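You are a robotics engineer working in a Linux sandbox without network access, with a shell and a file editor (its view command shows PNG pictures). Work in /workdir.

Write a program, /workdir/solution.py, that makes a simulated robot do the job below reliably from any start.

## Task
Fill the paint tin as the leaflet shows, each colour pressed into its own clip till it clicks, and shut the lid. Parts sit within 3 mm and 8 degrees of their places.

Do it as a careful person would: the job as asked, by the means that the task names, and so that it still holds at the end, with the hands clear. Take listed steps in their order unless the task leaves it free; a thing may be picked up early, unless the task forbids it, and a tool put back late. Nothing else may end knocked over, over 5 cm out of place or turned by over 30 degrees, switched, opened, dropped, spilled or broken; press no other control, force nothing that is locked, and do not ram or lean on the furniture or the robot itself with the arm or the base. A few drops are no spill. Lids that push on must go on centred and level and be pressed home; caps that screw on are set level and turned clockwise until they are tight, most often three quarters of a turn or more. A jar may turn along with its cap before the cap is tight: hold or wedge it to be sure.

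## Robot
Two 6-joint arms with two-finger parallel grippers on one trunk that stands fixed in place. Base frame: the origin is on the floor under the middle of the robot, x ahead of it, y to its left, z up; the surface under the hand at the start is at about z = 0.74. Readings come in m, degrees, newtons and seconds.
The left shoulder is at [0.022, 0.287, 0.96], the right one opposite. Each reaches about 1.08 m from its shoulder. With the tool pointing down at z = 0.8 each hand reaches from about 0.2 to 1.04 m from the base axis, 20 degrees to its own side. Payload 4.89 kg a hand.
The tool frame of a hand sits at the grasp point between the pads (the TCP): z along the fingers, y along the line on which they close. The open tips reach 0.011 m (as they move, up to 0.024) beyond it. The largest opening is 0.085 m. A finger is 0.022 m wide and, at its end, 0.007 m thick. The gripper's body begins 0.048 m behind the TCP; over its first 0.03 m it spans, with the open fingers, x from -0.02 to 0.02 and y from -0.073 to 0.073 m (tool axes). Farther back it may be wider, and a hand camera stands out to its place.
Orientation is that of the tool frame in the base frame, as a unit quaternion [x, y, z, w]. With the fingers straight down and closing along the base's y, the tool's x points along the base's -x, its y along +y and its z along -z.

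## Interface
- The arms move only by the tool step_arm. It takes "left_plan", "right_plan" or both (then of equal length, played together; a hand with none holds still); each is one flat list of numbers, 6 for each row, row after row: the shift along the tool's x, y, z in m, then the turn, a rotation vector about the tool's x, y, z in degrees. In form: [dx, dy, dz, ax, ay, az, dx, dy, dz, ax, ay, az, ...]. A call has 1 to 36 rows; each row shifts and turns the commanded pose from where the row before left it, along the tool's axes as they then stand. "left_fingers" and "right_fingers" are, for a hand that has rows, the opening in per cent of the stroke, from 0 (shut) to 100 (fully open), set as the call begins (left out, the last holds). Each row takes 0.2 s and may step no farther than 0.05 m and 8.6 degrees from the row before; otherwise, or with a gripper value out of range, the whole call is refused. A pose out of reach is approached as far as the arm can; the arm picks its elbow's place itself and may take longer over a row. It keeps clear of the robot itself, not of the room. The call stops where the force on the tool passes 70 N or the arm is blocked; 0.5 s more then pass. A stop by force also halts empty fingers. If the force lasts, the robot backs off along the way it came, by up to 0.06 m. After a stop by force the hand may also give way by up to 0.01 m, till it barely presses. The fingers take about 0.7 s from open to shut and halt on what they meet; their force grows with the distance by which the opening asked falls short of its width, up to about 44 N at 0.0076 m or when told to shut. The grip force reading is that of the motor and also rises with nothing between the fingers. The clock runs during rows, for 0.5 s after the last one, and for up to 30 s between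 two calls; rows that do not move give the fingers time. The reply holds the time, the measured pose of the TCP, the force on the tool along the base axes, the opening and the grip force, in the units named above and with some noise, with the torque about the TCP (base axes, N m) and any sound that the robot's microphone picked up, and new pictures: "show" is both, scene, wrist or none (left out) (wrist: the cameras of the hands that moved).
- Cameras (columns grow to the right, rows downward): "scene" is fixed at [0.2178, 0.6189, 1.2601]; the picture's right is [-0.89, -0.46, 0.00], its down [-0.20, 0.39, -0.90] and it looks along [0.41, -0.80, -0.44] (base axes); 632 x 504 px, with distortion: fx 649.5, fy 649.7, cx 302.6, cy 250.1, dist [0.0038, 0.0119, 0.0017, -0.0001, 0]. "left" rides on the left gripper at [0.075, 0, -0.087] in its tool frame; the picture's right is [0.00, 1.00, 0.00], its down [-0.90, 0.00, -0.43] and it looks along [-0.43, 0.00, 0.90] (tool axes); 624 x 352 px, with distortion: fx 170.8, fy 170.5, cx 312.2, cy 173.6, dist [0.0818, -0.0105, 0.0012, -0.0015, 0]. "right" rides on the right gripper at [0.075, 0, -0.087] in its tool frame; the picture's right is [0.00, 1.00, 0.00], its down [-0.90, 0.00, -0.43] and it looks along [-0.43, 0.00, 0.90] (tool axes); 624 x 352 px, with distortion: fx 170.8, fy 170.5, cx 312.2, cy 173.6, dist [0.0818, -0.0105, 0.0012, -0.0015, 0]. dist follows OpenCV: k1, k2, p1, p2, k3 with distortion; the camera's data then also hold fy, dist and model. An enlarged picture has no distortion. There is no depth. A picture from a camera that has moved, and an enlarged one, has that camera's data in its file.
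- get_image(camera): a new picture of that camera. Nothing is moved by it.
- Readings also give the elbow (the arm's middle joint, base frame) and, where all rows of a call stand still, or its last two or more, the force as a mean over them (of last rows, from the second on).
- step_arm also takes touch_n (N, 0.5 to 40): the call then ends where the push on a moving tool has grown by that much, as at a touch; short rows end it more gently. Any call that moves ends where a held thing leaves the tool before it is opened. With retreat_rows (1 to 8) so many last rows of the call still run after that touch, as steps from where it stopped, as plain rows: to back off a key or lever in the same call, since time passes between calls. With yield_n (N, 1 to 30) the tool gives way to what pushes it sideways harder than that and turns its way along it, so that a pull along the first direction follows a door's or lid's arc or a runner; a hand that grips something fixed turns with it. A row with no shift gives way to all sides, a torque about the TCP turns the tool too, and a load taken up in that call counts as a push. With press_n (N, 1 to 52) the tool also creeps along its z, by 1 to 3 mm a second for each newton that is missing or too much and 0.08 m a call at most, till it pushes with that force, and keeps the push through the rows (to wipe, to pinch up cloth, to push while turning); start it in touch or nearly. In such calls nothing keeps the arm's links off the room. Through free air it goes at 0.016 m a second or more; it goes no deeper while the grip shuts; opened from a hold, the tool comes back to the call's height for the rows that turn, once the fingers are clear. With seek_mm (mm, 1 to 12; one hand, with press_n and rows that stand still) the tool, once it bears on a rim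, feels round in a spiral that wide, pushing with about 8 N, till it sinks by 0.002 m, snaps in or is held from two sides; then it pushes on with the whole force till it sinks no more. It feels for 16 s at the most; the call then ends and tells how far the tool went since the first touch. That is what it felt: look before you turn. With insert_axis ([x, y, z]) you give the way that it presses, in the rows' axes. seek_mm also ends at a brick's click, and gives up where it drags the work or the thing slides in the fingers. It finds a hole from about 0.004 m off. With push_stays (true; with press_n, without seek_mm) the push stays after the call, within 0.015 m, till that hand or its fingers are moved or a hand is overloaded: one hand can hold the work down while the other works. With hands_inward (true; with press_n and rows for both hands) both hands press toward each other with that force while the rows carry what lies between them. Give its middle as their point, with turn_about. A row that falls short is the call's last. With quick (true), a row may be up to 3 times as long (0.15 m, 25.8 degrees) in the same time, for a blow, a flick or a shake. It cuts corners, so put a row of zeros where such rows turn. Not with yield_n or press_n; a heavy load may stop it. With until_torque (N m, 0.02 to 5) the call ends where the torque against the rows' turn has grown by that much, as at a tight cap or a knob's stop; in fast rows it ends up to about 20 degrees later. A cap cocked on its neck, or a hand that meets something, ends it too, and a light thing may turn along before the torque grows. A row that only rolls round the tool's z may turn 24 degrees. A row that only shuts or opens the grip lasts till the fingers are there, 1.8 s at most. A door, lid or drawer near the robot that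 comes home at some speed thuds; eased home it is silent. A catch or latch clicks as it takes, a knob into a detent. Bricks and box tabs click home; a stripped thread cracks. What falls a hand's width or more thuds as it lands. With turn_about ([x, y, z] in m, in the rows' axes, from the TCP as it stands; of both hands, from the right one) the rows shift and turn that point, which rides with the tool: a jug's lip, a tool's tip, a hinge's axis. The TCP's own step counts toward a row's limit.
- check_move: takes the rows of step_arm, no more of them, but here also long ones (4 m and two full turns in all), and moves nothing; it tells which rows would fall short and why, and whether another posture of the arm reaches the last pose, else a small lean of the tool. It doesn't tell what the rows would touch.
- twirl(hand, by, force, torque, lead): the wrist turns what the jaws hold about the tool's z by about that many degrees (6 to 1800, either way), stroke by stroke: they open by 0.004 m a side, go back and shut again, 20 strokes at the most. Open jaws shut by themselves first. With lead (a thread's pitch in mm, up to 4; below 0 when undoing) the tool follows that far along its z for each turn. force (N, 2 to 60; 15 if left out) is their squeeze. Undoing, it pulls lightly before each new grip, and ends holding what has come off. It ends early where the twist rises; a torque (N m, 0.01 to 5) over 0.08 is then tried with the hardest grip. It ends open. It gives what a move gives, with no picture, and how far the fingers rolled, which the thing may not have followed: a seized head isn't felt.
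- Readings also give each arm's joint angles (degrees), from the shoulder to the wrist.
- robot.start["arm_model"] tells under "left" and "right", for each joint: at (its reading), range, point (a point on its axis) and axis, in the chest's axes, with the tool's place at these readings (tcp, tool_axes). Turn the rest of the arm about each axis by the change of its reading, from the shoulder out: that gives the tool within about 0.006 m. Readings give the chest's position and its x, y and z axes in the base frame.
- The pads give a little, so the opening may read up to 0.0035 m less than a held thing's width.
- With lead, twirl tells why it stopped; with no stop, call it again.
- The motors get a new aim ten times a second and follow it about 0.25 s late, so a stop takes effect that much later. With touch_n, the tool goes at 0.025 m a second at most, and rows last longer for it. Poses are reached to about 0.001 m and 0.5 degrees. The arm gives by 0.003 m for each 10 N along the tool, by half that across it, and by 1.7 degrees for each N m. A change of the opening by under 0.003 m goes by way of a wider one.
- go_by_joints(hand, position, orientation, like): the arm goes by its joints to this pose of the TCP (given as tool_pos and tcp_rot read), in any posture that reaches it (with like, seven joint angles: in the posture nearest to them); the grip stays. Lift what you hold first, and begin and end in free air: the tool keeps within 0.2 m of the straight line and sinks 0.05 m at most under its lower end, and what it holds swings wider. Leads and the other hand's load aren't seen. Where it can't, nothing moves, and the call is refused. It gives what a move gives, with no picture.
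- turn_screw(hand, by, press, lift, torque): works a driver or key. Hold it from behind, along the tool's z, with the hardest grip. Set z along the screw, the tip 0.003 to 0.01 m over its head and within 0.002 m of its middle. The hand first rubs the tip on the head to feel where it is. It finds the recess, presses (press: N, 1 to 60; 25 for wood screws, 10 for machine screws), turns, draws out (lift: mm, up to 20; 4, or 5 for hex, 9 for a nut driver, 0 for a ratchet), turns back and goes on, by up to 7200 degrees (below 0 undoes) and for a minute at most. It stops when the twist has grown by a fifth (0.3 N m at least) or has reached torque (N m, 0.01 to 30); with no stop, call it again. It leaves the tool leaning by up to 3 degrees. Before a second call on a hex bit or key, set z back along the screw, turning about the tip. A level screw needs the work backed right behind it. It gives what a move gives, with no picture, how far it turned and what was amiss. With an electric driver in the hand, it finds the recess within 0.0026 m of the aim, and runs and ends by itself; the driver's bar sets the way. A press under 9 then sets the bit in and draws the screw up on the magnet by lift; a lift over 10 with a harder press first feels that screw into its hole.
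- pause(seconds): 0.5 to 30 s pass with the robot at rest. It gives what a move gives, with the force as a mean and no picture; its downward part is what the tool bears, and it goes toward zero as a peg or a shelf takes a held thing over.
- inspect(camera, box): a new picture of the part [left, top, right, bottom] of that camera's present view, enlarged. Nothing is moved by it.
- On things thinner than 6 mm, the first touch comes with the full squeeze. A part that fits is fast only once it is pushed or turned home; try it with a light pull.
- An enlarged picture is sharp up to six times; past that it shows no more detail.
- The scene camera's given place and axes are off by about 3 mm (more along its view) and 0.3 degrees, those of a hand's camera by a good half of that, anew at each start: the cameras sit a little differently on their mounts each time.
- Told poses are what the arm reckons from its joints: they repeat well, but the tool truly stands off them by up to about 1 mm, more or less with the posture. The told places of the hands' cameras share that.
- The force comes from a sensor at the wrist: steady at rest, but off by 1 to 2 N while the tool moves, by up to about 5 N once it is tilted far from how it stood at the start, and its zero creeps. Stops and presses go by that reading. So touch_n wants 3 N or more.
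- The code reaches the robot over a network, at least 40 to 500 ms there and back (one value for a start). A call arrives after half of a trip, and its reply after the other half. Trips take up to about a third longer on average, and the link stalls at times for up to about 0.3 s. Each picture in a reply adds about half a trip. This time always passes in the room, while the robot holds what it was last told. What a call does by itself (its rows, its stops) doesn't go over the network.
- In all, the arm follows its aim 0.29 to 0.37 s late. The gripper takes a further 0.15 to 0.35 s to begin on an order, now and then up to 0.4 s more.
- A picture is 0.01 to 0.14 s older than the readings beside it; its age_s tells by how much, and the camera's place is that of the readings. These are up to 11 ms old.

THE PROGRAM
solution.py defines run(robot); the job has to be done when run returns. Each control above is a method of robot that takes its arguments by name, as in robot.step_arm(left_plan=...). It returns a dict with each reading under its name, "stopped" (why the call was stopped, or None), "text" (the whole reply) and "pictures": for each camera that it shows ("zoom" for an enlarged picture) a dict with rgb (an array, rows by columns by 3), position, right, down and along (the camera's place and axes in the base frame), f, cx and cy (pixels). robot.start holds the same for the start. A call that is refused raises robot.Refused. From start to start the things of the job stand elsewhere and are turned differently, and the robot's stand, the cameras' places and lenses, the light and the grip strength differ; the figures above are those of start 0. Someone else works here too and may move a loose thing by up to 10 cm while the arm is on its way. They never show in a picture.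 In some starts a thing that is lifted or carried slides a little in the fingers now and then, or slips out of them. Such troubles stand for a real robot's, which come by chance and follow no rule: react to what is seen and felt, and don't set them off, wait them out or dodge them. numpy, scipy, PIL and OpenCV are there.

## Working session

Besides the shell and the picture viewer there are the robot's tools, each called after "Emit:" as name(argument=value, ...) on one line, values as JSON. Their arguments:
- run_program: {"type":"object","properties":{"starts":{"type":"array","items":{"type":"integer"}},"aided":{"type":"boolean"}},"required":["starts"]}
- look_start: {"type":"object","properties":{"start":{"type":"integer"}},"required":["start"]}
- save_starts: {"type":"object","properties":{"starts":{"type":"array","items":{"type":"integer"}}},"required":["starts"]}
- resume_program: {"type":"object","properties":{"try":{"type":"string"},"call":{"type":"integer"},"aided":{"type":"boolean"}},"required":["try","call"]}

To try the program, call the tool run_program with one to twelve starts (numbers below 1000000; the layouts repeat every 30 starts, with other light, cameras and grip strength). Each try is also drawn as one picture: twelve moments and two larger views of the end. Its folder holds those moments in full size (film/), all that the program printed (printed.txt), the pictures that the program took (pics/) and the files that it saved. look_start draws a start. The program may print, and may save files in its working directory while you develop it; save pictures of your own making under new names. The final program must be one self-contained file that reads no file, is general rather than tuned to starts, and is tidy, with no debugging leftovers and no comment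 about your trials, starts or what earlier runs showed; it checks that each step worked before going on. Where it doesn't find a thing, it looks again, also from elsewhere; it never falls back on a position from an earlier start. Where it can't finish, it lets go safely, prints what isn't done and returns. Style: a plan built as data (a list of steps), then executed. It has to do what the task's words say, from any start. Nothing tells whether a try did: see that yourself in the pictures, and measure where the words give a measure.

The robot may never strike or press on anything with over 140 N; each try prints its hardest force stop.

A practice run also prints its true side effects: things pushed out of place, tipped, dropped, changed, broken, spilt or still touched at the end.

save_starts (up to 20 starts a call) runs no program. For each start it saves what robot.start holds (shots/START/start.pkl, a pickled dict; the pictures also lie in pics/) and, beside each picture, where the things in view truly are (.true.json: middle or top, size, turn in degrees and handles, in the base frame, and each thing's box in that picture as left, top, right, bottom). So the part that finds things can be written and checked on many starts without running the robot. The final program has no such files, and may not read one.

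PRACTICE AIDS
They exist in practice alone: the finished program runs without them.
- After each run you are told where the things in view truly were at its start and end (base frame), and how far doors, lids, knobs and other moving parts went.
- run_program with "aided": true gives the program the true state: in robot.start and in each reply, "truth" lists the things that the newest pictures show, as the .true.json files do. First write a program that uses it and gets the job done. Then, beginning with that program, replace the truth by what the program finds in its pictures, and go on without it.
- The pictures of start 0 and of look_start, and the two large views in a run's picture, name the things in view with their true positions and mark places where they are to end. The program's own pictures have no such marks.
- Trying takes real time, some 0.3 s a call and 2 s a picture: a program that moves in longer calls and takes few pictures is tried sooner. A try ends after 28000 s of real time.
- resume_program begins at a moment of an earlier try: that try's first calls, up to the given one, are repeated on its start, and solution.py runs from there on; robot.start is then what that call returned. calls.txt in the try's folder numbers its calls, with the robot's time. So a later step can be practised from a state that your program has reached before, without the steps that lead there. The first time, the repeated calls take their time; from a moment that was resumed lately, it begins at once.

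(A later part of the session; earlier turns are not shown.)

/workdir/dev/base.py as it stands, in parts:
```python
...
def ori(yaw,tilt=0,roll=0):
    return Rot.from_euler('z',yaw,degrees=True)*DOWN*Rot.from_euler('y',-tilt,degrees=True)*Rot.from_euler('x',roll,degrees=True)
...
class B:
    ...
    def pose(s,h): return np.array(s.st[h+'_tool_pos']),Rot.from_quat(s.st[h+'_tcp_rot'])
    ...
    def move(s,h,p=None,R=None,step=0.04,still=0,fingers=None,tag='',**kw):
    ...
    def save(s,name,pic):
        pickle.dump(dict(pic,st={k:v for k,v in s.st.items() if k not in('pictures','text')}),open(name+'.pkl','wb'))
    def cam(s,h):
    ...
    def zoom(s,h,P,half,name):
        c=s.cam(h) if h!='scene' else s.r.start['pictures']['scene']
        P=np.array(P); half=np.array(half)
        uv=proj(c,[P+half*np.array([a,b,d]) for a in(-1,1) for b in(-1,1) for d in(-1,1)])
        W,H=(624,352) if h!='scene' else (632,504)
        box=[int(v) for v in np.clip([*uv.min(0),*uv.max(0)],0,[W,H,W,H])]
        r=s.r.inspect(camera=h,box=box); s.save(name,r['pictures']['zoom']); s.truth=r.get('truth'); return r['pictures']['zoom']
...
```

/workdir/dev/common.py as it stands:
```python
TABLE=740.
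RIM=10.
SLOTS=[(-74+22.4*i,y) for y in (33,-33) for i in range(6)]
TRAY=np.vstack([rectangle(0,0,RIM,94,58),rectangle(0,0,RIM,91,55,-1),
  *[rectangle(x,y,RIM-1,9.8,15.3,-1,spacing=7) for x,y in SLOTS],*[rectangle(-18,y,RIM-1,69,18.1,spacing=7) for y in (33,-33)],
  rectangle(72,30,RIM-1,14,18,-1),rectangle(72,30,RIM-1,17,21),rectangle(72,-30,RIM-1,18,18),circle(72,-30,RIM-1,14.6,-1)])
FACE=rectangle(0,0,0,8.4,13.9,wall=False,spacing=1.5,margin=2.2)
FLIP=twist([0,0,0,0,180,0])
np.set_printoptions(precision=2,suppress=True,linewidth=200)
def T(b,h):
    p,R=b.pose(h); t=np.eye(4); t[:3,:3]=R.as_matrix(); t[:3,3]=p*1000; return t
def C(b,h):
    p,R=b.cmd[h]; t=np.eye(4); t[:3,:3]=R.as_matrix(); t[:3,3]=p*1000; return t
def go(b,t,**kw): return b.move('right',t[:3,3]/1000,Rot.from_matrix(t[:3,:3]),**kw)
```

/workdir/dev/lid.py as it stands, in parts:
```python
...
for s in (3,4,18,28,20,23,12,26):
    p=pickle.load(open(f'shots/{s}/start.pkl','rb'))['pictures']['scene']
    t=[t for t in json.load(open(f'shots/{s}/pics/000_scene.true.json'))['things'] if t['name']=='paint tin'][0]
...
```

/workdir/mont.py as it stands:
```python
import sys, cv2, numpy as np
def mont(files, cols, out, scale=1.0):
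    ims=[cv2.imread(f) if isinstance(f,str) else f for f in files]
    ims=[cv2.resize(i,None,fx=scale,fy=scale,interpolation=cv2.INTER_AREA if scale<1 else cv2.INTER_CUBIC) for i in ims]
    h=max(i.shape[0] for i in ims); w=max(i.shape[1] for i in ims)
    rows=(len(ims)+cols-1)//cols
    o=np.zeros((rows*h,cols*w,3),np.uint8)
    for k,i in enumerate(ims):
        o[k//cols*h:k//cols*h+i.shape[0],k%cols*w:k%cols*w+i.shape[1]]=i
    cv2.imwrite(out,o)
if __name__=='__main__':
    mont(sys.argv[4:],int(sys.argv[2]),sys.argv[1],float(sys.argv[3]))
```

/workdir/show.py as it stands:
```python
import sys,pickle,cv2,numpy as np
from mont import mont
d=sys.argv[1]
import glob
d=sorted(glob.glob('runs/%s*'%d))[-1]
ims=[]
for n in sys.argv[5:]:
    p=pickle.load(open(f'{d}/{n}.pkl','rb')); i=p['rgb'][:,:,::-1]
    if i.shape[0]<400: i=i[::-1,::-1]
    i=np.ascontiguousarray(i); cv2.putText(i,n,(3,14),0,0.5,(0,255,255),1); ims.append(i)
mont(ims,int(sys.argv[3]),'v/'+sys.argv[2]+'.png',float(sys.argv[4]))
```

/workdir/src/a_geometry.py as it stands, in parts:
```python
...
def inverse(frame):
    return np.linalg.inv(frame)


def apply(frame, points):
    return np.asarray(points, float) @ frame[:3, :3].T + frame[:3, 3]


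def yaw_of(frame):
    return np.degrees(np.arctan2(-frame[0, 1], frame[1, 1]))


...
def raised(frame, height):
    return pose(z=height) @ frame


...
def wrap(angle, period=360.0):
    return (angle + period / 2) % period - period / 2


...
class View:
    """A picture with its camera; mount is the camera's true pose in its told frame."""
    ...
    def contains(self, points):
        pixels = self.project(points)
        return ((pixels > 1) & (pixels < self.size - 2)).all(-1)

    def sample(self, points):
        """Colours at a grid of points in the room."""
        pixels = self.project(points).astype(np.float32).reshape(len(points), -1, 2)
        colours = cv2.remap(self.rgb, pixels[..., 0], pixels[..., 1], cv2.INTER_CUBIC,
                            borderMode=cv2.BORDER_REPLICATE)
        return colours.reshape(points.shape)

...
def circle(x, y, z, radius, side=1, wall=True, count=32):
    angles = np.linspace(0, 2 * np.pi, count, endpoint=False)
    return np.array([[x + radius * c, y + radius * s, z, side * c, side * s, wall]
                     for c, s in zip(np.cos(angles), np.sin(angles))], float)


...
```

Emit:
resume_program(try="005_start0", call=13)

```text
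start 0: the program ran to its end; ended at 388 s after 209 calls; force stops 0; side effects: paint yellow is still touched; picture: runs/007_start0/film.png
truly, at the start (base frame, m): paint tin middle [0.765, -0.085, 0.747], turned -89.0 degrees; travel brush middle [0.631, -0.16, 0.754], turned -72.0 degrees; dabbing pad middle [0.767, 0.213, 0.747], turned -9.0 degrees; water dipper middle [0.559, -0.358, 0.747], turned -146.0 degrees; watercolour block middle [0.633, -0.264, 0.746], turned -106.0 degrees; watercolour block middle [0.798, 0.096, 0.746], turned 51.0 degrees; watercolour block middle [0.507, -0.242, 0.746], turned -148.0 degrees; watercolour block middle [0.649, -0.067, 0.746], turned -5.0 degrees; watercolour block middle [0.751, -0.237, 0.746], turned -95.0 degrees; watercolour block middle [0.787, -0.292, 0.746], turned -30.0 degrees; watercolour block middle [0.531, 0.099, 0.746], turned -133.0 degrees; watercolour block middle [0.806, -0.382, 0.746], turned 149.0 degrees; watercolour block middle [0.638, 0.021, 0.746], turned -68.0 degrees; watercolour block middle [0.735, -0.307, 0.746], turned -38.0 degrees; watercolour block middle [0.653, 0.14, 0.746], turned 122.0 degrees; watercolour block middle [0.589, 0.029, 0.746], turned 179.0 degrees
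truly, at the end (base frame, m): paint tin middle [0.764, -0.085, 0.747], turned -88.0 degrees; travel brush middle [0.631, -0.16, 0.754], turned -72.0 degrees; dabbing pad middle [0.767, 0.213, 0.747], turned -9.0 degrees; water dipper middle [0.559, -0.358, 0.747], turned -146.0 degrees; watercolour block middle [0.792, -0.054, 0.763], turned -88.0 degrees; watercolour block middle [0.798, 0.096, 0.746], turned 51.0 degrees; watercolour block middle [0.507, -0.242, 0.746], turned -148.0 degrees; watercolour block middle [0.649, -0.067, 0.746], turned -5.0 degrees; watercolour block middle [0.751, -0.237, 0.746], turned -95.0 degrees; watercolour block middle [0.787, -0.292, 0.746], turned -30.0 degrees; watercolour block middle [0.531, 0.099, 0.746], turned -133.0 degrees; watercolour block middle [0.806, -0.382, 0.746], turned 149.0 degrees; watercolour block middle [0.638, 0.021, 0.746], turned -68.0 degrees; watercolour block middle [0.735, -0.307, 0.746], turned -38.0 degrees; watercolour block middle [0.653, 0.14, 0.746], turned 122.0 degrees; watercolour block middle [0.589, 0.029, 0.746], turned 179.0 degrees
5] -> [-1.1   0.02  3.89 -0.4   0.09  0.25] [0.0, 0.3, 0.6]
[-1, 0] 0.9 [-1.12 -0.58  4.89 -0.4   0.09  0.25] -> [-1.12 -0.48  3.89 -0.4   0.09  0.25] [-0.5, 0.5, 1.0]
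[-1, 0] 0.6 [-0.61 -0.29  4.99 -0.4   0.09  0.25] -> [-0.3  -0.    0.49 -0.4   0.09  0.25] [0.2, -0.1, 0.6]
[-1, 0] 0.3 [-0.31 -0.3   4.99 -0.4   0.09  0.25] -> [-0.21 -0.21  0.39 -0.4   0.09  0.25] [-0.1, 0.2, 1.1]
[-1, 0] 0 [-0.51 -0.4   4.89 -0.4   0.09  0.25] -> [-0.21 -0.41  0.29 -0.4   0.09  0.25] [0.1, -0.2, 1.0]
[-1, 0] -0.3 [ 0.47 -1.03  4.79 -0.4   0.09  0.25] -> [ 0.18 -0.52  0.59 -0.4   0.09  0.25] [0.2, 0.9, 1.2]
held [ 0.39  0.24  0.49 -0.    0.   -0.04] tin moved [-0.15 -0.05 -0.11  0.    0.    0.24] 0.96
[0, 1] 2.0 [-0.15  1.78  4.41 -0.4   0.09  0.03] -> [-0.24  1.98  4.11 -0.4   0.09  0.03] [0.0, 1.1, 0.9]
[0, 1] 1.5 [-0.36  1.68  4.81 -0.4   0.09  0.03] -> [-0.54  2.09  4.11 -0.4   0.09  0.03] [0.5, 0.4, 0.4]
[0, 1] 1.2 [ 0.02  1.07  5.01 -0.4   0.09  0.03] -> [-0.27  1.28  4.01 -0.4   0.09  0.03] [-0.1, 0.6, 0.7]
[0, 1] 0.9 [-0.01  0.27  4.31 -0.4   0.09  0.03] -> [ 0.79  0.04  0.51 -0.4   0.09  0.03] [-0.3, 0.7, 0.8]
[0, 1] 0.6 [ 0.23  1.16  4.81 -0.4   0.09  0.03] -> [ 0.31  0.76  0.51 -0.4   0.09  0.03] [-0.2, 1.0, 1.0]
[0, 1] 0.3 [ 0.28 -0.24  4.51 -0.4   0.09  0.03] -> [-0.12 -0.03  0.51 -0.4   0.09  0.03] [0.6, 1.0, 0.7]
[0, 1] 0 [ 0.08 -0.23  4.71 -0.4   0.09  0.03] -> [-0.01  0.07  0.41 -0.4   0.09  0.03] [0.5, 0.5, 0.6]
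[0, 1] -0.3 [-0.22 -0.02  5.11 -0.4   0.09  0.03] -> [ 0.18 -0.14  0.41 -0.4   0.09  0.03] [-0.2, 0.6, 1.0]
held [ 0.4   0.24  0.48 -0.    0.   -0.01] tin moved [ 0.05  0.02 -0.    0.    0.    0.  ] 0.96
[0, -1] 2.0 [-0.46 -2.63  4.8  -0.4   0.09  0.07] -> [-0.46 -2.43  3.8  -0.4   0.09  0.07] [0.1, 0.9, 0.6]
[0, -1] 1.5 [-0.02 -1.55  4.7  -0.4   0.09  0.07] -> [-0.32 -1.44  0.5  -0.4   0.09  0.07] [-0.1, 0.6, 1.0]
[0, -1] 1.2 [ 0.39 -1.26  5.   -0.4   0.09  0.07] -> [ 0.29 -1.26  0.4  -0.4   0.09  0.07] [-0.3, 1.2, 0.5]
[0, -1] 0.9 [-0.01 -1.25  4.7  -0.4   0.09  0.07] -> [ 0.19 -1.25  0.5  -0.4   0.09  0.07] [0.0, 1.2, 0.6]
[0, -1] 0.6 [ 0.18 -1.45  4.7  -0.4   0.09  0.07] -> [-0.11 -1.14  0.5  -0.4   0.09  0.07] [0.1, 1.0, 0.7]
[0, -1] 0.3 [-0.07 -0.04  5.   -0.4   0.09  0.07] -> [ 0.01 -0.65  0.5  -0.4   0.09  0.07] [-0.1, 0.8, 0.0]
[0, -1] 0 [ 0.02 -0.25  4.5  -0.4   0.09  0.07] -> [-0.09 -0.63  0.6  -0.57  0.09  0.07] [-0.9, 0.7, 0.3]
[0, -1] -0.3 [ 0.33 -0.16  5.2  -0.4   0.09  0.07] -> [ 0.01 -0.45  0.4  -0.4   0.09  0.07] [0.4, 1.2, 0.7]
```

```bash
cd /workdir; head -c 3800 runs/007*/printed.txt
```

```text
held [ 0.39  0.24  0.49 -0.    0.   -0.13] tin moved [ 0.23 -0.22  0.2   0.    0.    0.14] 0.86
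[1, 0] 2.0 [ 2.49 -0.24  4.89 -0.4   0.09 -0.  ] -> [ 2.3   0.06  3.99 -0.4   0.09 -0.  ] [-0.3, 0.3, 0.7]
[1, 0] 1.5 [ 1.31  0.39  4.59 -0.4   0.09 -0.  ] -> [ 0.61  0.41  0.49 -0.4   0.09 -0.  ] [0.0, 0.2, 0.6]
[1, 0] 1.2 [ 0.99 -0.4   4.39 -0.4   0.09 -0.  ] -> [ 0.59 -0.19  0.49 -0.4   0.09 -0.  ] [-0.7, 0.5, 1.0]
[1, 0] 0.9 [ 0.59 -0.19  4.89 -0.4   0.09 -0.  ] -> [ 0.39 -0.19  0.39 -0.4   0.09 -0.  ] [-0.3, 0.6, 0.6]
[1, 0] 0.6 [ 0.5   0.01  4.89 -0.4   0.09 -0.  ] -> [ 0.29 -0.19  0.19 -0.4   0.09 -0.  ] [-0.5, 0.9, 0.9]
[1, 0] 0.3 [ 0.29 -0.29  4.59 -0.4   0.09 -0.  ] -> [ 0.2  -0.08  0.19 -0.4   0.09 -0.  ] [-0.6, 0.6, 0.4]
[1, 0] 0 [-0.   -0.08  4.59 -0.4   0.09 -0.  ] -> [-0.2   0.03  0.29 -0.4   0.09 -0.  ] [0.2, 0.3, 0.5]
[1, 0] -0.3 [-0.09  0.32  4.39 -0.4   0.09 -0.  ] -> [ 0.    0.22  0.59 -0.4   0.09 -0.  ] [-0.1, 0.7, 0.7]
held [ 0.4   0.24  0.48 -0.    0.   -0.06] tin moved [-0.05 -0.31 -0.1   0.    0.    0.29] 0.88
[-1, 0] 2.0 [-1.9   0.15  4.39 -0.4   0.09  0.25] -> [-2.08  0.35  3.89 -0.4   0.25  0.25] [-0.4, 0.4, 0.8]
[-1, 0] 1.5 [-1.21 -0.27  4.49 -0.4   0.09  0.25] -> [-1.01 -0.18  4.09 -0.4   0.09  0.25] [-0.3, 0.5, 0.7]
[-1, 0] 1.2 [-1.21 -0.27  4.79 -0.4   0.09  0.25] -> [-1.1   0.02  3.89 -0.4   0.09  0.25] [0.0, 0.3, 0.6]
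[-1, 0] 0.9 [-1.12 -0.58  4.89 -0.4   0.09  0.25] -> [-1.12 -0.48  3.89 -0.4   0.09  0.25] [-0.5, 0.5, 1.0]
[-1, 0] 0.6 [-0.61 -0.29  4.99 -0.4   0.09  0.25] -> [-0.3  -0.    0.49 -0.4   0.09  0.25] [0.2, -0.1, 0.6]
[-1, 0] 0.3 [-0.31 -0.3   4.99 -0.4   0.09  0.25] -> [-0.21 -0.21  0.39 -0.4   0.09  0.25] [-0.1, 0.2, 1.1]
[-1, 0] 0 [-0.51 -0.4   4.89 -0.4   0.09  0.25] -> [-0.21 -0.41  0.29 -0.4   0.09  0.25] [0.1, -0.2, 1.0]
[-1, 0] -0.3 [ 0.47 -1.03  4.79 -0.4   0.09  0.25] -> [ 0.18 -0.52  0.59 -0.4   0.09  0.25] [0.2, 0.9, 1.2]
held [ 0.39  0.24  0.49 -0.    0.   -0.04] tin moved [-0.15 -0.05 -0.11  0.    0.    0.24] 0.96
[0, 1] 2.0 [-0.15  1.78  4.41 -0.4   0.09  0.03] -> [-0.24  1.98  4.11 -0.4   0.09  0.03] [0.0, 1.1, 0.9]
[0, 1] 1.5 [-0.36  1.68  4.81 -0.4   0.09  0.03] -> [-0.54  2.09  4.11 -0.4   0.09  0.03] [0.5, 0.4, 0.4]
[0, 1] 1.2 [ 0.02  1.07  5.01 -0.4   0.09  0.03] -> [-0.27  1.28  4.01 -0.4   0.09  0.03] [-0.1, 0.6, 0.7]
[0, 1] 0.9 [-0.01  0.27  4.31 -0.4   0.09  0.03] -> [ 0.79  0.04  0.51 -0.4   0.09  0.03] [-0.3, 0.7, 0.8]
[0, 1] 0.6 [ 0.23  1.16  4.81 -0.4   0.09  0.03] -> [ 0.31  0.76  0.51 -0.4   0.09  0.03] [-0.2, 1.0, 1.0]
[0, 1] 0.3 [ 0.28 -0.24  4.51 -0.4   0.09  0.03] -> [-0.12 -0.03  0.51 -0.4   0.09  0.03] [0.6, 1.0, 0.7]
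[0, 1] 0 [ 0.08 -0.23  4.71 -0.4   0.09  0.03] -> [-0.01  0.07  0.41 -0.4   0.09  0.03] [0.5, 0.5, 0.6]
[0, 1] -0.3 [-0.22 -0.02  5.11 -0.4   0.09  0.03] -> [ 0.18 -0.14  0.41 -0.4   0.09  0.03] [-0.2, 0.6, 1.0]
held [ 0.4   0.24  0.48 -0.    0.   -0.01] tin moved [ 0.05  0.02 -0.    0.    0.    0.  ] 0.96
[0, -1] 2.0 [-0.46 -2.63  4.8  -0.4   0.09  0.07] -> [-0.46 -2.43  3.8  -0.4   0.09  0.07] [0.1, 0.9, 0.6]
[0, -1] 1.5 [-0.02 -1.55  4.7  -0.4   0.09  0.07] -> [-0.32 -1.44  0.5  -0.4   0.09  0.07] [-0.1, 0.6, 1.0]
[0, -1] 1.2 [ 0.39 -1.26  5.   -0.4   0.09  0.07] -> [ 0.29 -1.26  0.4  -0.4   0.09  0.07] [-0.3, 1.2, 0.5]
[0, -1] 0.9 [-0.01 -1.25  4.7  -0.4   0.09  0.07] -> [ 0.19 -1.25  0.5  -0.4   0.09  0.07] [0.0, 1.2, 0.6]
[0, -1] 0.6 [ 0.18 -1.45  4.7  -0.4   0.09  0.07] -> [-0.11 -1.14  0.5  -0.4   0.09  0.07] [0.1, 1.0, 0.7]
[0, -1] 0.3 [-0.07 -0.04  5.   -0.4   0.09  0.07] -> [ 0.01 -0.65  0.5  -0.4   0.09  0.07] [-0.1, 0.8, 0.0]
[0, -1] 0 [ 0.02 -0.25  4.5  -0.4   0.09  0.07] -> [-0.09 -0.63  0.6  -0.57  0.09  0.07] [-0.9, 0.7, 0.3]
[0, -1] -0.3 [ 0.33 -0.16  5.2  -0.4   0.09  0.07] -> [ 0.01 -0.45  0.4  -0.4   0.09  0.07] [0.4, 1.
```

```bash
cd /workdir; grep -o "heard[^']*" runs/005*/printed.txt; cat > dev/lay.py <<'E'
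import json,pickle,sys
sys.path.insert(0,'/workdir')
from src.a_geometry import *
def truth(s):
    th={}
    for c in ['scene','left','right']:
        for t in json.load(open(f'/workdir/shots/{s%30}/pics/000_{c}.true.json'))['things']:
            th[(t['name'],tuple(t['centre']))]=t
    return [(t['name'],pose(t['centre'][0]*1000,t['centre'][1]*1000,740,t['yaw'])) for t in th.values()]
if __name__=='__main__':
  for s in range(30):
    th=truth(s); tin=[p for n,p in th if n=='paint tin'][0]
    P=[(n,p) for n,p in th if n in('watercolour block','dabbing pad','water dipper','travel brush')]
    sl=apply(tin,[[x,y,0] for x in(-74,72) for y in(-33,33)])[:,:2]
    dR=lambda q:np.linalg.norm(q-[60,-420],axis=-1); dL=lambda q:np.linalg.norm(q-[60,420],axis=-1)
    xy=np.array([p[:2,3] for n,p in P]); D=np.linalg.norm(xy[:,None]-xy,axis=2)+np.eye(len(xy))*999
    near=[]
    for n,p in P:
        r=inverse(tin)@p; x,y=r[:2,3]
        if np.hypot(max(abs(x)-94,0),max(abs(y-100)-15,0))<72: near.append((n.split()[1][:3],int(x),int(y),int(wrap(yaw_of(r),180))))
    print(s,'tinR %d L %d'%(dR(sl).max(),dL(sl).max()),'far',[(int(dR(q)),int(dL(q))) for q in xy if dR(q)>900],'min',int(dR(xy).min()),'gap',int(D.min()),near)
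E
python3 dev/lay.py
```

```text
heard: snap
heard: pop
0 tinR 842 L 937 far [(948, 736), (900, 805)] min 481 gap 49 []
1 tinR 724 L 883 far [] min 408 gap 63 [('blo', -130, 44, 6)]
2 tinR 771 L 945 far [] min 375 gap 65 [('pad', -137, 37, 88)]
3 tinR 706 L 930 far [(913, 804)] min 399 gap 51 [('bru', 58, 105, 1), ('blo', -90, 180, -5), ('blo', -131, 35, 16), ('blo', -96, 97, -35), ('blo', 164, 115, -84)]
4 tinR 781 L 912 far [(919, 828)] min 399 gap 56 [('blo', -131, 82, 41), ('blo', -86, 154, 4), ('blo', -139, 138, 26), ('blo', -6, 154, -75)]
5 tinR 691 L 944 far [] min 350 gap 51 [('dip', 133, 98, -78), ('blo', -126, 26, 3)]
6 tinR 725 L 901 far [] min 429 gap 77 [('blo', 144, 136, -60)]
7 tinR 795 L 1039 far [(936, 775)] min 493 gap 76 [('bru', -138, 38, -82), ('blo', -78, 149, -68)]
8 tinR 733 L 929 far [(984, 833)] min 412 gap 52 [('blo', 163, 81, -47)]
9 tinR 819 L 981 far [(902, 809), (942, 745)] min 550 gap 55 [('blo', -87, 168, -53), ('blo', -20, 120, 27), ('blo', 147, 83, -14)]
10 tinR 704 L 851 far [(919, 759)] min 366 gap 68 [('blo', 151, 86, -66)]
11 tinR 797 L 934 far [(934, 859)] min 491 gap 42 [('blo', -81, 125, -12)]
12 tinR 809 L 909 far [(956, 816), (907, 674), (906, 841)] min 491 gap 49 []
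13 tinR 750 L 918 far [] min 388 gap 47 [('blo', 156, 104, -20)]
14 tinR 917 L 1032 far [(934, 821), (905, 845)] min 587 gap 54 []
15 tinR 765 L 854 far [(940, 782)] min 421 gap 65 [('bru', -103, 136, 58), ('blo', 7, 178, -48), ('blo', 78, 116, -51), ('blo', -141, 50, 66)]
16 tinR 753 L 1026 far [(953, 905)] min 519 gap 51 []
17 tinR 788 L 935 far [] min 469 gap 51 []
18 tinR 852 L 913 far [(929, 814), (905, 702)] min 469 gap 77 [('blo', -4, 115, 8)]
19 tinR 657 L 1014 far [] min 306 gap 55 [('blo', 133, 98, -48)]
20 tinR 708 L 851 far [(908, 740)] min 411 gap 50 [('blo', -146, 100, 77)]
21 tinR 847 L 958 far [] min 497 gap 53 [('bru', -145, 39, 68), ('blo', 85, 128, 87), ('blo', -40, 138, 38)]
22 tinR 729 L 834 far [] min 344 gap 51 [('blo', 136, 34, 75)]
23 tinR 714 L 860 far [] min 356 gap 65 [('blo', -40, 113, 71), ('blo', 143, 85, 54)]
24 tinR 681 L 872 far [] min 412 gap 48 [('blo', 103, 111, -16)]
25 tinR 648 L 920 far [] min 358 gap 51 [('pad', -154, 139, -3), ('blo', 146, 52, 54)]
26 tinR 707 L 843 far [] min 378 gap 64 [('blo', 135, 171, -57), ('blo', -149, 41, 13)]
27 tinR 814 L 931 far [(908, 903), (918, 817)] min 532 gap 77 [('blo', -105, 121, 46), ('blo', 147, 96, -30)]
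28 tinR 762 L 846 far [] min 433 gap 48 [('blo', -26, 126, -90), ('blo', -153, 47, -42), ('blo', 57, 160, -23), ('blo', 66, 112, 88)]
29 tinR 712 L 905 far [] min 474 gap 57 []
```

```bash
cd /workdir; python3 - <<'E'
from dev.lay import *
from mont import mont
ims=[]
for s in (3,11,23,24,26,27,14,9,10,12):
    st=pickle.load(open(f'shots/{s}/start.pkl','rb'))
    X,Y=np.meshgrid(np.arange(1150,400,-2.),np.arange(350,-400,-2.),indexing='ij')
    P=np.stack([X,Y,740+0*X],-1)
    v=View(st['pictures']['scene']); im=np.clip(v.sample(P)*v.contains(P)[...,None],0,255).astype(np.uint8)[...,::-1].copy()
    for x in range(500,1150,100): cv2.line(im,(0,(1150-x)//2),(999,(1150-x)//2),(255,0,0),1); cv2.putText(im,str(x),(0,(1150-x)//2),0,.4,(0,255,255))
    for n,p in truth(s):
        if n=='paint tin':
            q=apply(p,[[-94,-58,0],[94,-58,0],[94,115,0],[-94,115,0]]); cv2.polylines(im,[np.int32(np.c_[350-q[:,1],1150-q[:,0]]/2)],1,(0,255,0))
        else: cv2.circle(im,(int(350-p[1,3])//2,int(1150-p[0,3])//2),4,(0,0,255),1)
    cv2.putText(im,str(s),(330,360),0,.7,(0,255,255),2); ims.append(im)
mont(ims,5,'v/a.png')
E
```

```text
(no output)
```

View /workdir/v/a.png

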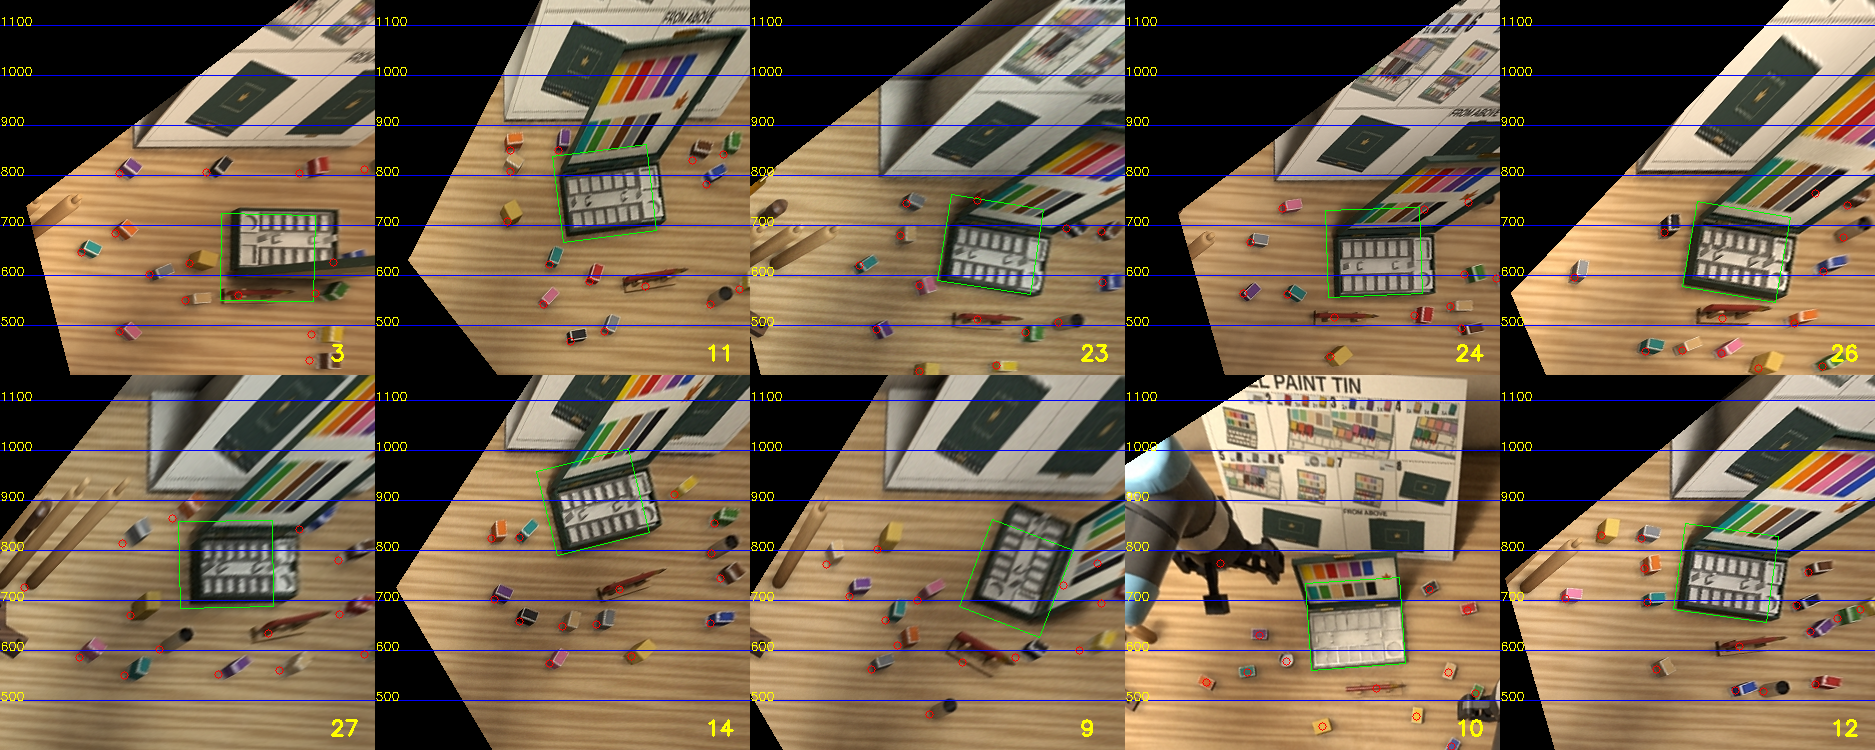

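```bash
cd /workdir; python3 - <<'E'
from dev.m import *
def ray(p,u,v):
    K=np.array([[p['f'],0,p['cx']],[0,p.get('fy',p['f']),p['cy']],[0,0,1]])
    x,y=cv2.undistortPoints(np.array([[[u,v]]],float),K,p.get('dist'))[0,0]; return p['right']*x+p['down']*y+p['along']
p=L('003','w3'); f=[]
for u,v in((405,278),(905,277)):
    r=ray(p,623.5-u/2,351.5-v/2); f.append(p['position']+r*(.741-p['position'][2])/r[2])
print(f); w=f[0][1]-f[1][1]
p=L('003','z2'); r=[ray(p,623.5-u/1.5,349.5-143/1.5) for u in(262,721)]
t=w/(r[0][1]-r[1][1]); print([p['position']+t*q for q in r])
E
cat > dev/e3.py <<'E'
def run(robot):
    b=B(robot); h='right'
    b.move('left',[0.3,0.3,1.2],ori(0))
    tin=pose(663,-186,TABLE,89)
    def lidpt(a,u,w): a=np.radians(a); return np.array([0,59.5-u*np.cos(a)+w*np.sin(a),10.5+u*np.sin(a)+w*np.cos(a)])
    def at(p): return tin@pose(*(p+[0,11,24]),-90)@FLIP
    go(b,at(lidpt(112,105,22)+[0,5,80]),fingers=0.01)
    go(b,at(lidpt(112,105,22)+[0,5,0]),tag='behind')
    last=112
    for a in (100,88,75,60,45,30,15,6):
        for q in np.linspace(last,a,3): go(b,at(lidpt(q,105,13)),step=.003,tag='a%d'%q if q==a else '')
        go(b,at(lidpt(a+6,105,13)),step=.003,still=3); b.zoom('scene',apply(tin,[0,20,60])/1000,[.1,.1,.06],'l%d'%a); last=a
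    go(b,at(lidpt(0,100,50)));
    go(b,at(lidpt(0,100,0)),step=.001,touch_n=4,tag='touch')
    for k in range(5): go(b,raised(C(b,h),-2),step=.001,still=1,tag='push')
    go(b,at(lidpt(0,100,80))); b.zoom('scene',apply(tin,[0,0,10])/1000,[.07,.1,.02],'l0'); b.zoom(h,apply(tin,[0,0,10])/1000,[.07,.1,.02],'lw')
E
cat src/a_geometry.py dev/base.py dev/common.py dev/e3.py > solution.py
```

```text
[array([0.89940216, 0.1032185 , 0.741     ]), array([ 0.8959909 , -0.32348132,  0.741     ])]
[array([1.04942184, 0.10316222, 1.00652057]), array([ 1.05006189, -0.3235376 ,  1.00634989])]
```

Emit:
run_program(starts=[3])

```text
start 3: the program crashed; ended at 66 s after 45 calls; force stops 0; side effects: none; picture: runs/008_start3/film.png
truly, at the start (base frame, m): paint tin middle [0.663, -0.186, 0.747], turned 89.0 degrees; travel brush middle [0.559, -0.126, 0.754], turned -89.0 degrees; dabbing pad middle [0.624, -0.028, 0.747], turned 164.0 degrees; water dipper middle [0.812, -0.378, 0.747], turned -115.0 degrees; watercolour block middle [0.481, -0.273, 0.746], turned 84.0 degrees; watercolour block middle [0.684, 0.119, 0.746], turned -43.0 degrees; watercolour block middle [0.804, -0.248, 0.746], turned -85.0 degrees; watercolour block middle [0.488, 0.112, 0.746], turned 135.0 degrees; watercolour block middle [0.803, 0.111, 0.746], turned 143.0 degrees; watercolour block middle [0.625, -0.317, 0.746], turned 106.0 degrees; watercolour block middle [0.646, 0.187, 0.746], turned -27.0 degrees; watercolour block middle [0.564, -0.281, 0.746], turned 54.0 degrees; watercolour block middle [0.55, -0.02, 0.746], turned 5.0 degrees; watercolour block middle [0.43, -0.269, 0.746], turned -92.0 degrees; watercolour block middle [0.602, 0.051, 0.746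], turned 24.0 degrees; watercolour block middle [0.805, -0.062, 0.746], turned -129.0 degrees
truly, at the end (base frame, m): paint tin middle [0.663, -0.186, 0.747], turned 89.0 degrees; travel brush middle [0.559, -0.126, 0.754], turned -89.0 degrees; dabbing pad middle [0.624, -0.028, 0.747], turned 164.0 degrees; water dipper middle [0.812, -0.378, 0.747], turned -115.0 degrees; watercolour block middle [0.481, -0.273, 0.746], turned 84.0 degrees; watercolour block middle [0.684, 0.119, 0.746], turned -43.0 degrees; watercolour block middle [0.804, -0.248, 0.746], turned -85.0 degrees; watercolour block middle [0.488, 0.112, 0.746], turned 135.0 degrees; watercolour block middle [0.803, 0.111, 0.746], turned 143.0 degrees; watercolour block middle [0.625, -0.317, 0.746], turned 106.0 degrees; watercolour block middle [0.646, 0.187, 0.746], turned -27.0 degrees; watercolour block middle [0.564, -0.281, 0.746], turned 54.0 degrees; watercolour block middle [0.55, -0.02, 0.746], turned 5.0 degrees; watercolour block middle [0.43, -0.269, 0.746], turned -92.0 degrees; watercolour block middle [0.602, 0.051, 0.746], turned 24.0 degrees; watercolour block middle [0.805, -0.062, 0.746], turned -129.0 degrees
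behind t 6.5 p [0.5276, -0.1834, 0.8632] F [0.1, 0.4, 0.2] o 0.0101 0.0  
a100 t 11.4 p [0.5613, -0.1838, 0.8753] F [-0.5, 0.1, -0.5] o 0.0101 0.0  
a88 t 18.6 p [0.5831, -0.1847, 0.8789] F [-0.3, -0.1, 0.1] o 0.0101 0.0  
a75 t 25.8 p [0.6071, -0.1853, 0.8793] F [-0.4, -0.1, 0.7] o 0.0101 0.0  
a60 t 33.3 p [0.6334, -0.1857, 0.8715] F [-0.8, 0.2, 0.5] o 0.0101 0.0  
a45 t 40.9 p [0.6575, -0.1863, 0.8575] F [-0.3, -0.2, 0.5] o 0.0101 0.1  ['heard: thud']
a30 t 48.4 p [0.677, -0.1862, 0.8381] F [-0.1, 0.1, 0.5] o 0.0101 0.0  
a15 t 56.0 p [0.6904, -0.1866, 0.8145] F [0.1, 0.3, 0.6] o 0.0101 0.1  
a6 t 62.7 p [0.6952, -0.1863, 0.7986] F [-0.6, -0.1, 0.4] o 0.0101 0.0  
Traceback (most recent call last):
  File "solution.py", line 318, in run
    go(b,at(lidpt(0,100,0)),step=.001,touch_n=4,tag='touch')
    ~~^^^^^^^^^^^^^^^^^^^^^^^^^^^^^^^^^^^^^^^^^^^^^^^^^^^^^^
  File "solution.py", line 304, in go
    def go(b,t,**kw): return b.move('right',t[:3,3]/1000,Rot.from_matrix(t[:3,:3]),**kw)
                             ~~~~~~^^^^^^^^^^^^^^^^^^^^^^^^^^^^^^^^^^^^^^^^^^^^^^^^^^^^^
  File "solution.py", line 271, in move
    r=s.r.step_arm(**{h+'_plan':[float(x) for x in rows]},**kw)
Refused: plan must be a list of 6 to 216 entries
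```

```bash
cd /workdir; python3 show.py 008 a 5 0.55 l100 l88 l75 l60 l45 l30 l15 l6 l0 lw
```

```text
Traceback (most recent call last):
  File "/workdir/show.py", line 8, in <module>
    p=pickle.load(open(f'{d}/{n}.pkl','rb')); i=p['rgb'][:,:,::-1]
                  ~~~~^^^^^^^^^^^^^^^^^^^^^
FileNotFoundError: [Errno 2] No such file or directory: 'runs/008_start3/l0.pkl'
```

View /workdir/v/a.png

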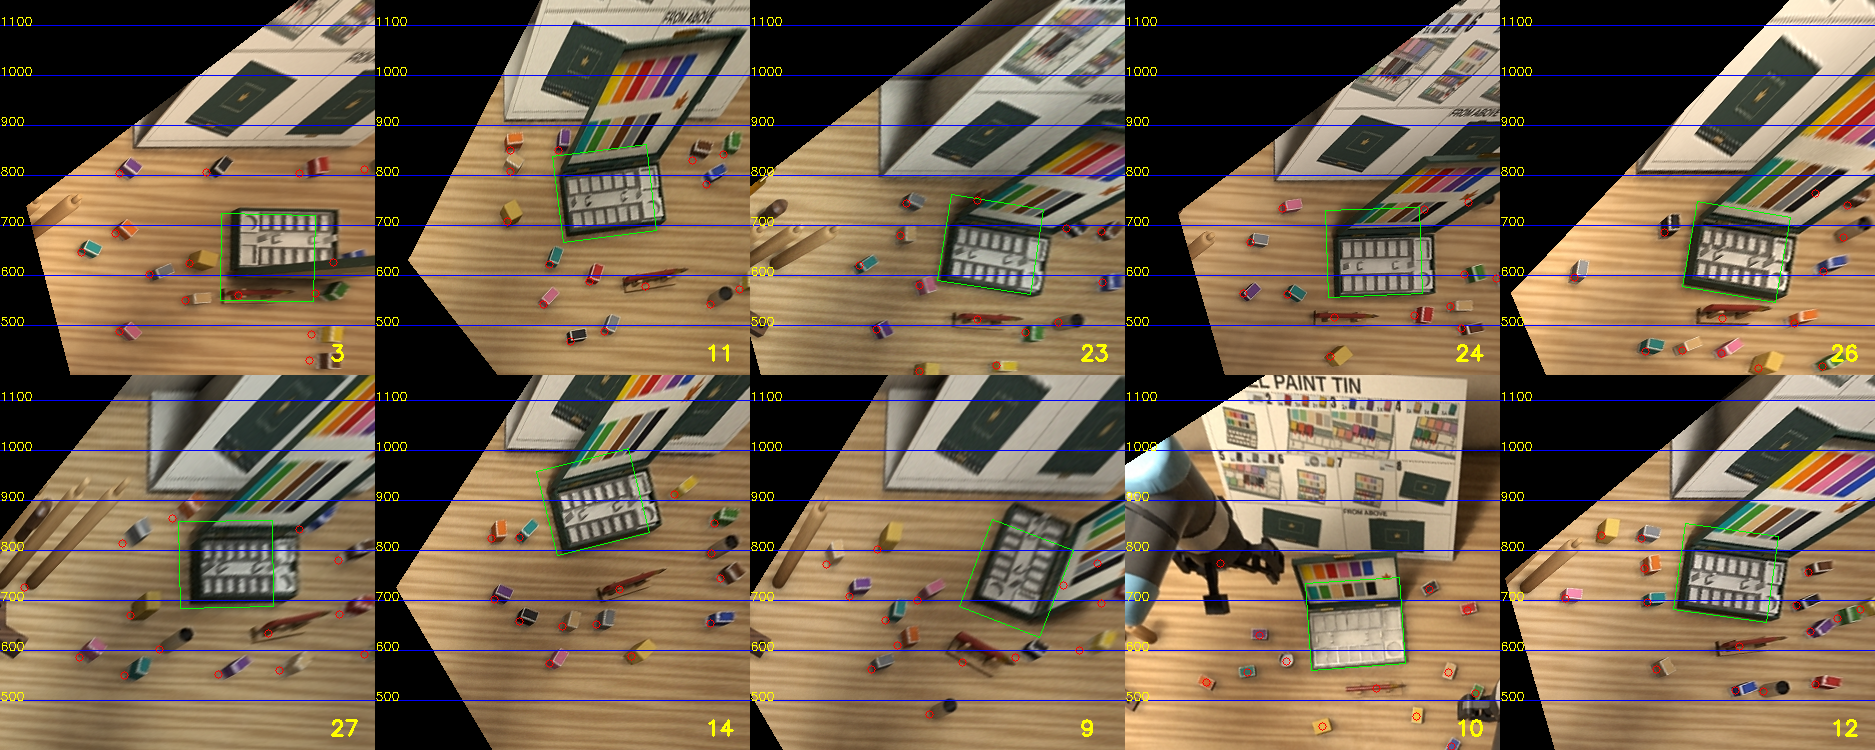

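```bash
cd /workdir; python3 show.py 008 a 6 0.45 l100 l88 l75 l60 l45 l6
python3 - <<'E'
s=open('dev/e3.py').read()
i=s.index("    go(b,at(lidpt(112,105,22)+[0,5,80])"); j=s.index("    go(b,at(lidpt(0,100,50)))")
s=s[:i]+s[j:].replace('lidpt(0,100,50)','lidpt(0,100,25)')
open('dev/e3.py','w').write(s)
E
cat src/a_geometry.py dev/base.py dev/common.py dev/e3.py > solution.py
```

```text
(no output)
```

Emit:
resume_program(try="008_start3", call=44, aided=true)

```text
start 3: the program crashed; ended at 81 s after 9 calls; force stops 0; side effects: none; picture: runs/009_start3/film.png
truly, at the start (base frame, m): paint tin middle [0.663, -0.186, 0.747], turned 89.0 degrees; travel brush middle [0.559, -0.126, 0.754], turned -89.0 degrees; dabbing pad middle [0.624, -0.028, 0.747], turned 164.0 degrees; water dipper middle [0.812, -0.378, 0.747], turned -115.0 degrees; watercolour block middle [0.481, -0.273, 0.746], turned 84.0 degrees; watercolour block middle [0.684, 0.119, 0.746], turned -43.0 degrees; watercolour block middle [0.804, -0.248, 0.746], turned -85.0 degrees; watercolour block middle [0.488, 0.112, 0.746], turned 135.0 degrees; watercolour block middle [0.803, 0.111, 0.746], turned 143.0 degrees; watercolour block middle [0.625, -0.317, 0.746], turned 106.0 degrees; watercolour block middle [0.646, 0.187, 0.746], turned -27.0 degrees; watercolour block middle [0.564, -0.281, 0.746], turned 54.0 degrees; watercolour block middle [0.55, -0.02, 0.746], turned 5.0 degrees; watercolour block middle [0.43, -0.269, 0.746], turned -92.0 degrees; watercolour block middle [0.602, 0.051, 0.746], turned 24.0 degrees; watercolour block middle [0.805, -0.062, 0.746], turned -129.0 degrees
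truly, at the end (base frame, m): paint tin middle [0.664, -0.186, 0.747], turned 89.0 degrees; travel brush middle [0.559, -0.126, 0.754], turned -89.0 degrees; dabbing pad middle [0.624, -0.028, 0.747], turned 164.0 degrees; water dipper middle [0.812, -0.378, 0.747], turned -115.0 degrees; watercolour block middle [0.481, -0.273, 0.746], turned 84.0 degrees; watercolour block middle [0.684, 0.119, 0.746], turned -43.0 degrees; watercolour block middle [0.804, -0.248, 0.746], turned -85.0 degrees; watercolour block middle [0.488, 0.112, 0.746], turned 135.0 degrees; watercolour block middle [0.803, 0.111, 0.746], turned 143.0 degrees; watercolour block middle [0.625, -0.317, 0.746], turned 106.0 degrees; watercolour block middle [0.646, 0.187, 0.746], turned -27.0 degrees; watercolour block middle [0.564, -0.281, 0.746], turned 54.0 degrees; watercolour block middle [0.55, -0.02, 0.746], turned 5.0 degrees; watercolour block middle [0.43, -0.269, 0.746], turned -92.0 degrees; watercolour block middle [0.602, 0.051, 0.746], turned 24.0 degrees; watercolour block middle [0.805, -0.062, 0.746], turned -129.0 degrees
touch t 71.7 p [0.693, -0.1859, 0.7885] F [-0.2, -0.1, 0.7] o 0.0101 0.1 stopped in row 15  
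push t 73.3 p [0.693, -0.1859, 0.7884] F [-0.8, -0.5, 4.8] o 0.0101 0.0  
push t 74.8 p [0.693, -0.1859, 0.7884] F [-2.3, -0.2, 9.3] o 0.0101 0.0  
push t 76.4 p [0.693, -0.1859, 0.7883] F [-3.5, -1.1, 13.7] o 0.0101 0.0  
push t 78.0 p [0.693, -0.1858, 0.7883] F [-4.8, -1.4, 18.1] o 0.0103 0.5  
push t 79.6 p [0.693, -0.1857, 0.7882] F [-5.8, -2.2, 22.3] o 0.0103 1.0  
Traceback (most recent call last):
  File "solution.py", line 314, in run
    go(b,at(lidpt(0,100,80))); b.zoom('scene',apply(tin,[0,0,10])/1000,[.07,.1,.02],'l0'); b.zoom(h,apply(tin,[0,0,10])/1000,[.07,.1,.02],'lw')
                               ~~~~~~^^^^^^^^^^^^^^^^^^^^^^^^^^^^^^^^^^^^^^^^^^^^^^^^^^^^
  File "solution.py", line 282, in zoom
    c=s.cam(h) if h!='scene' else s.r.start['pictures']['scene']
                                  ~~~~~~~~~~~~~~~~~~~~~^^^^^^^^^
KeyError: 'scene'
```

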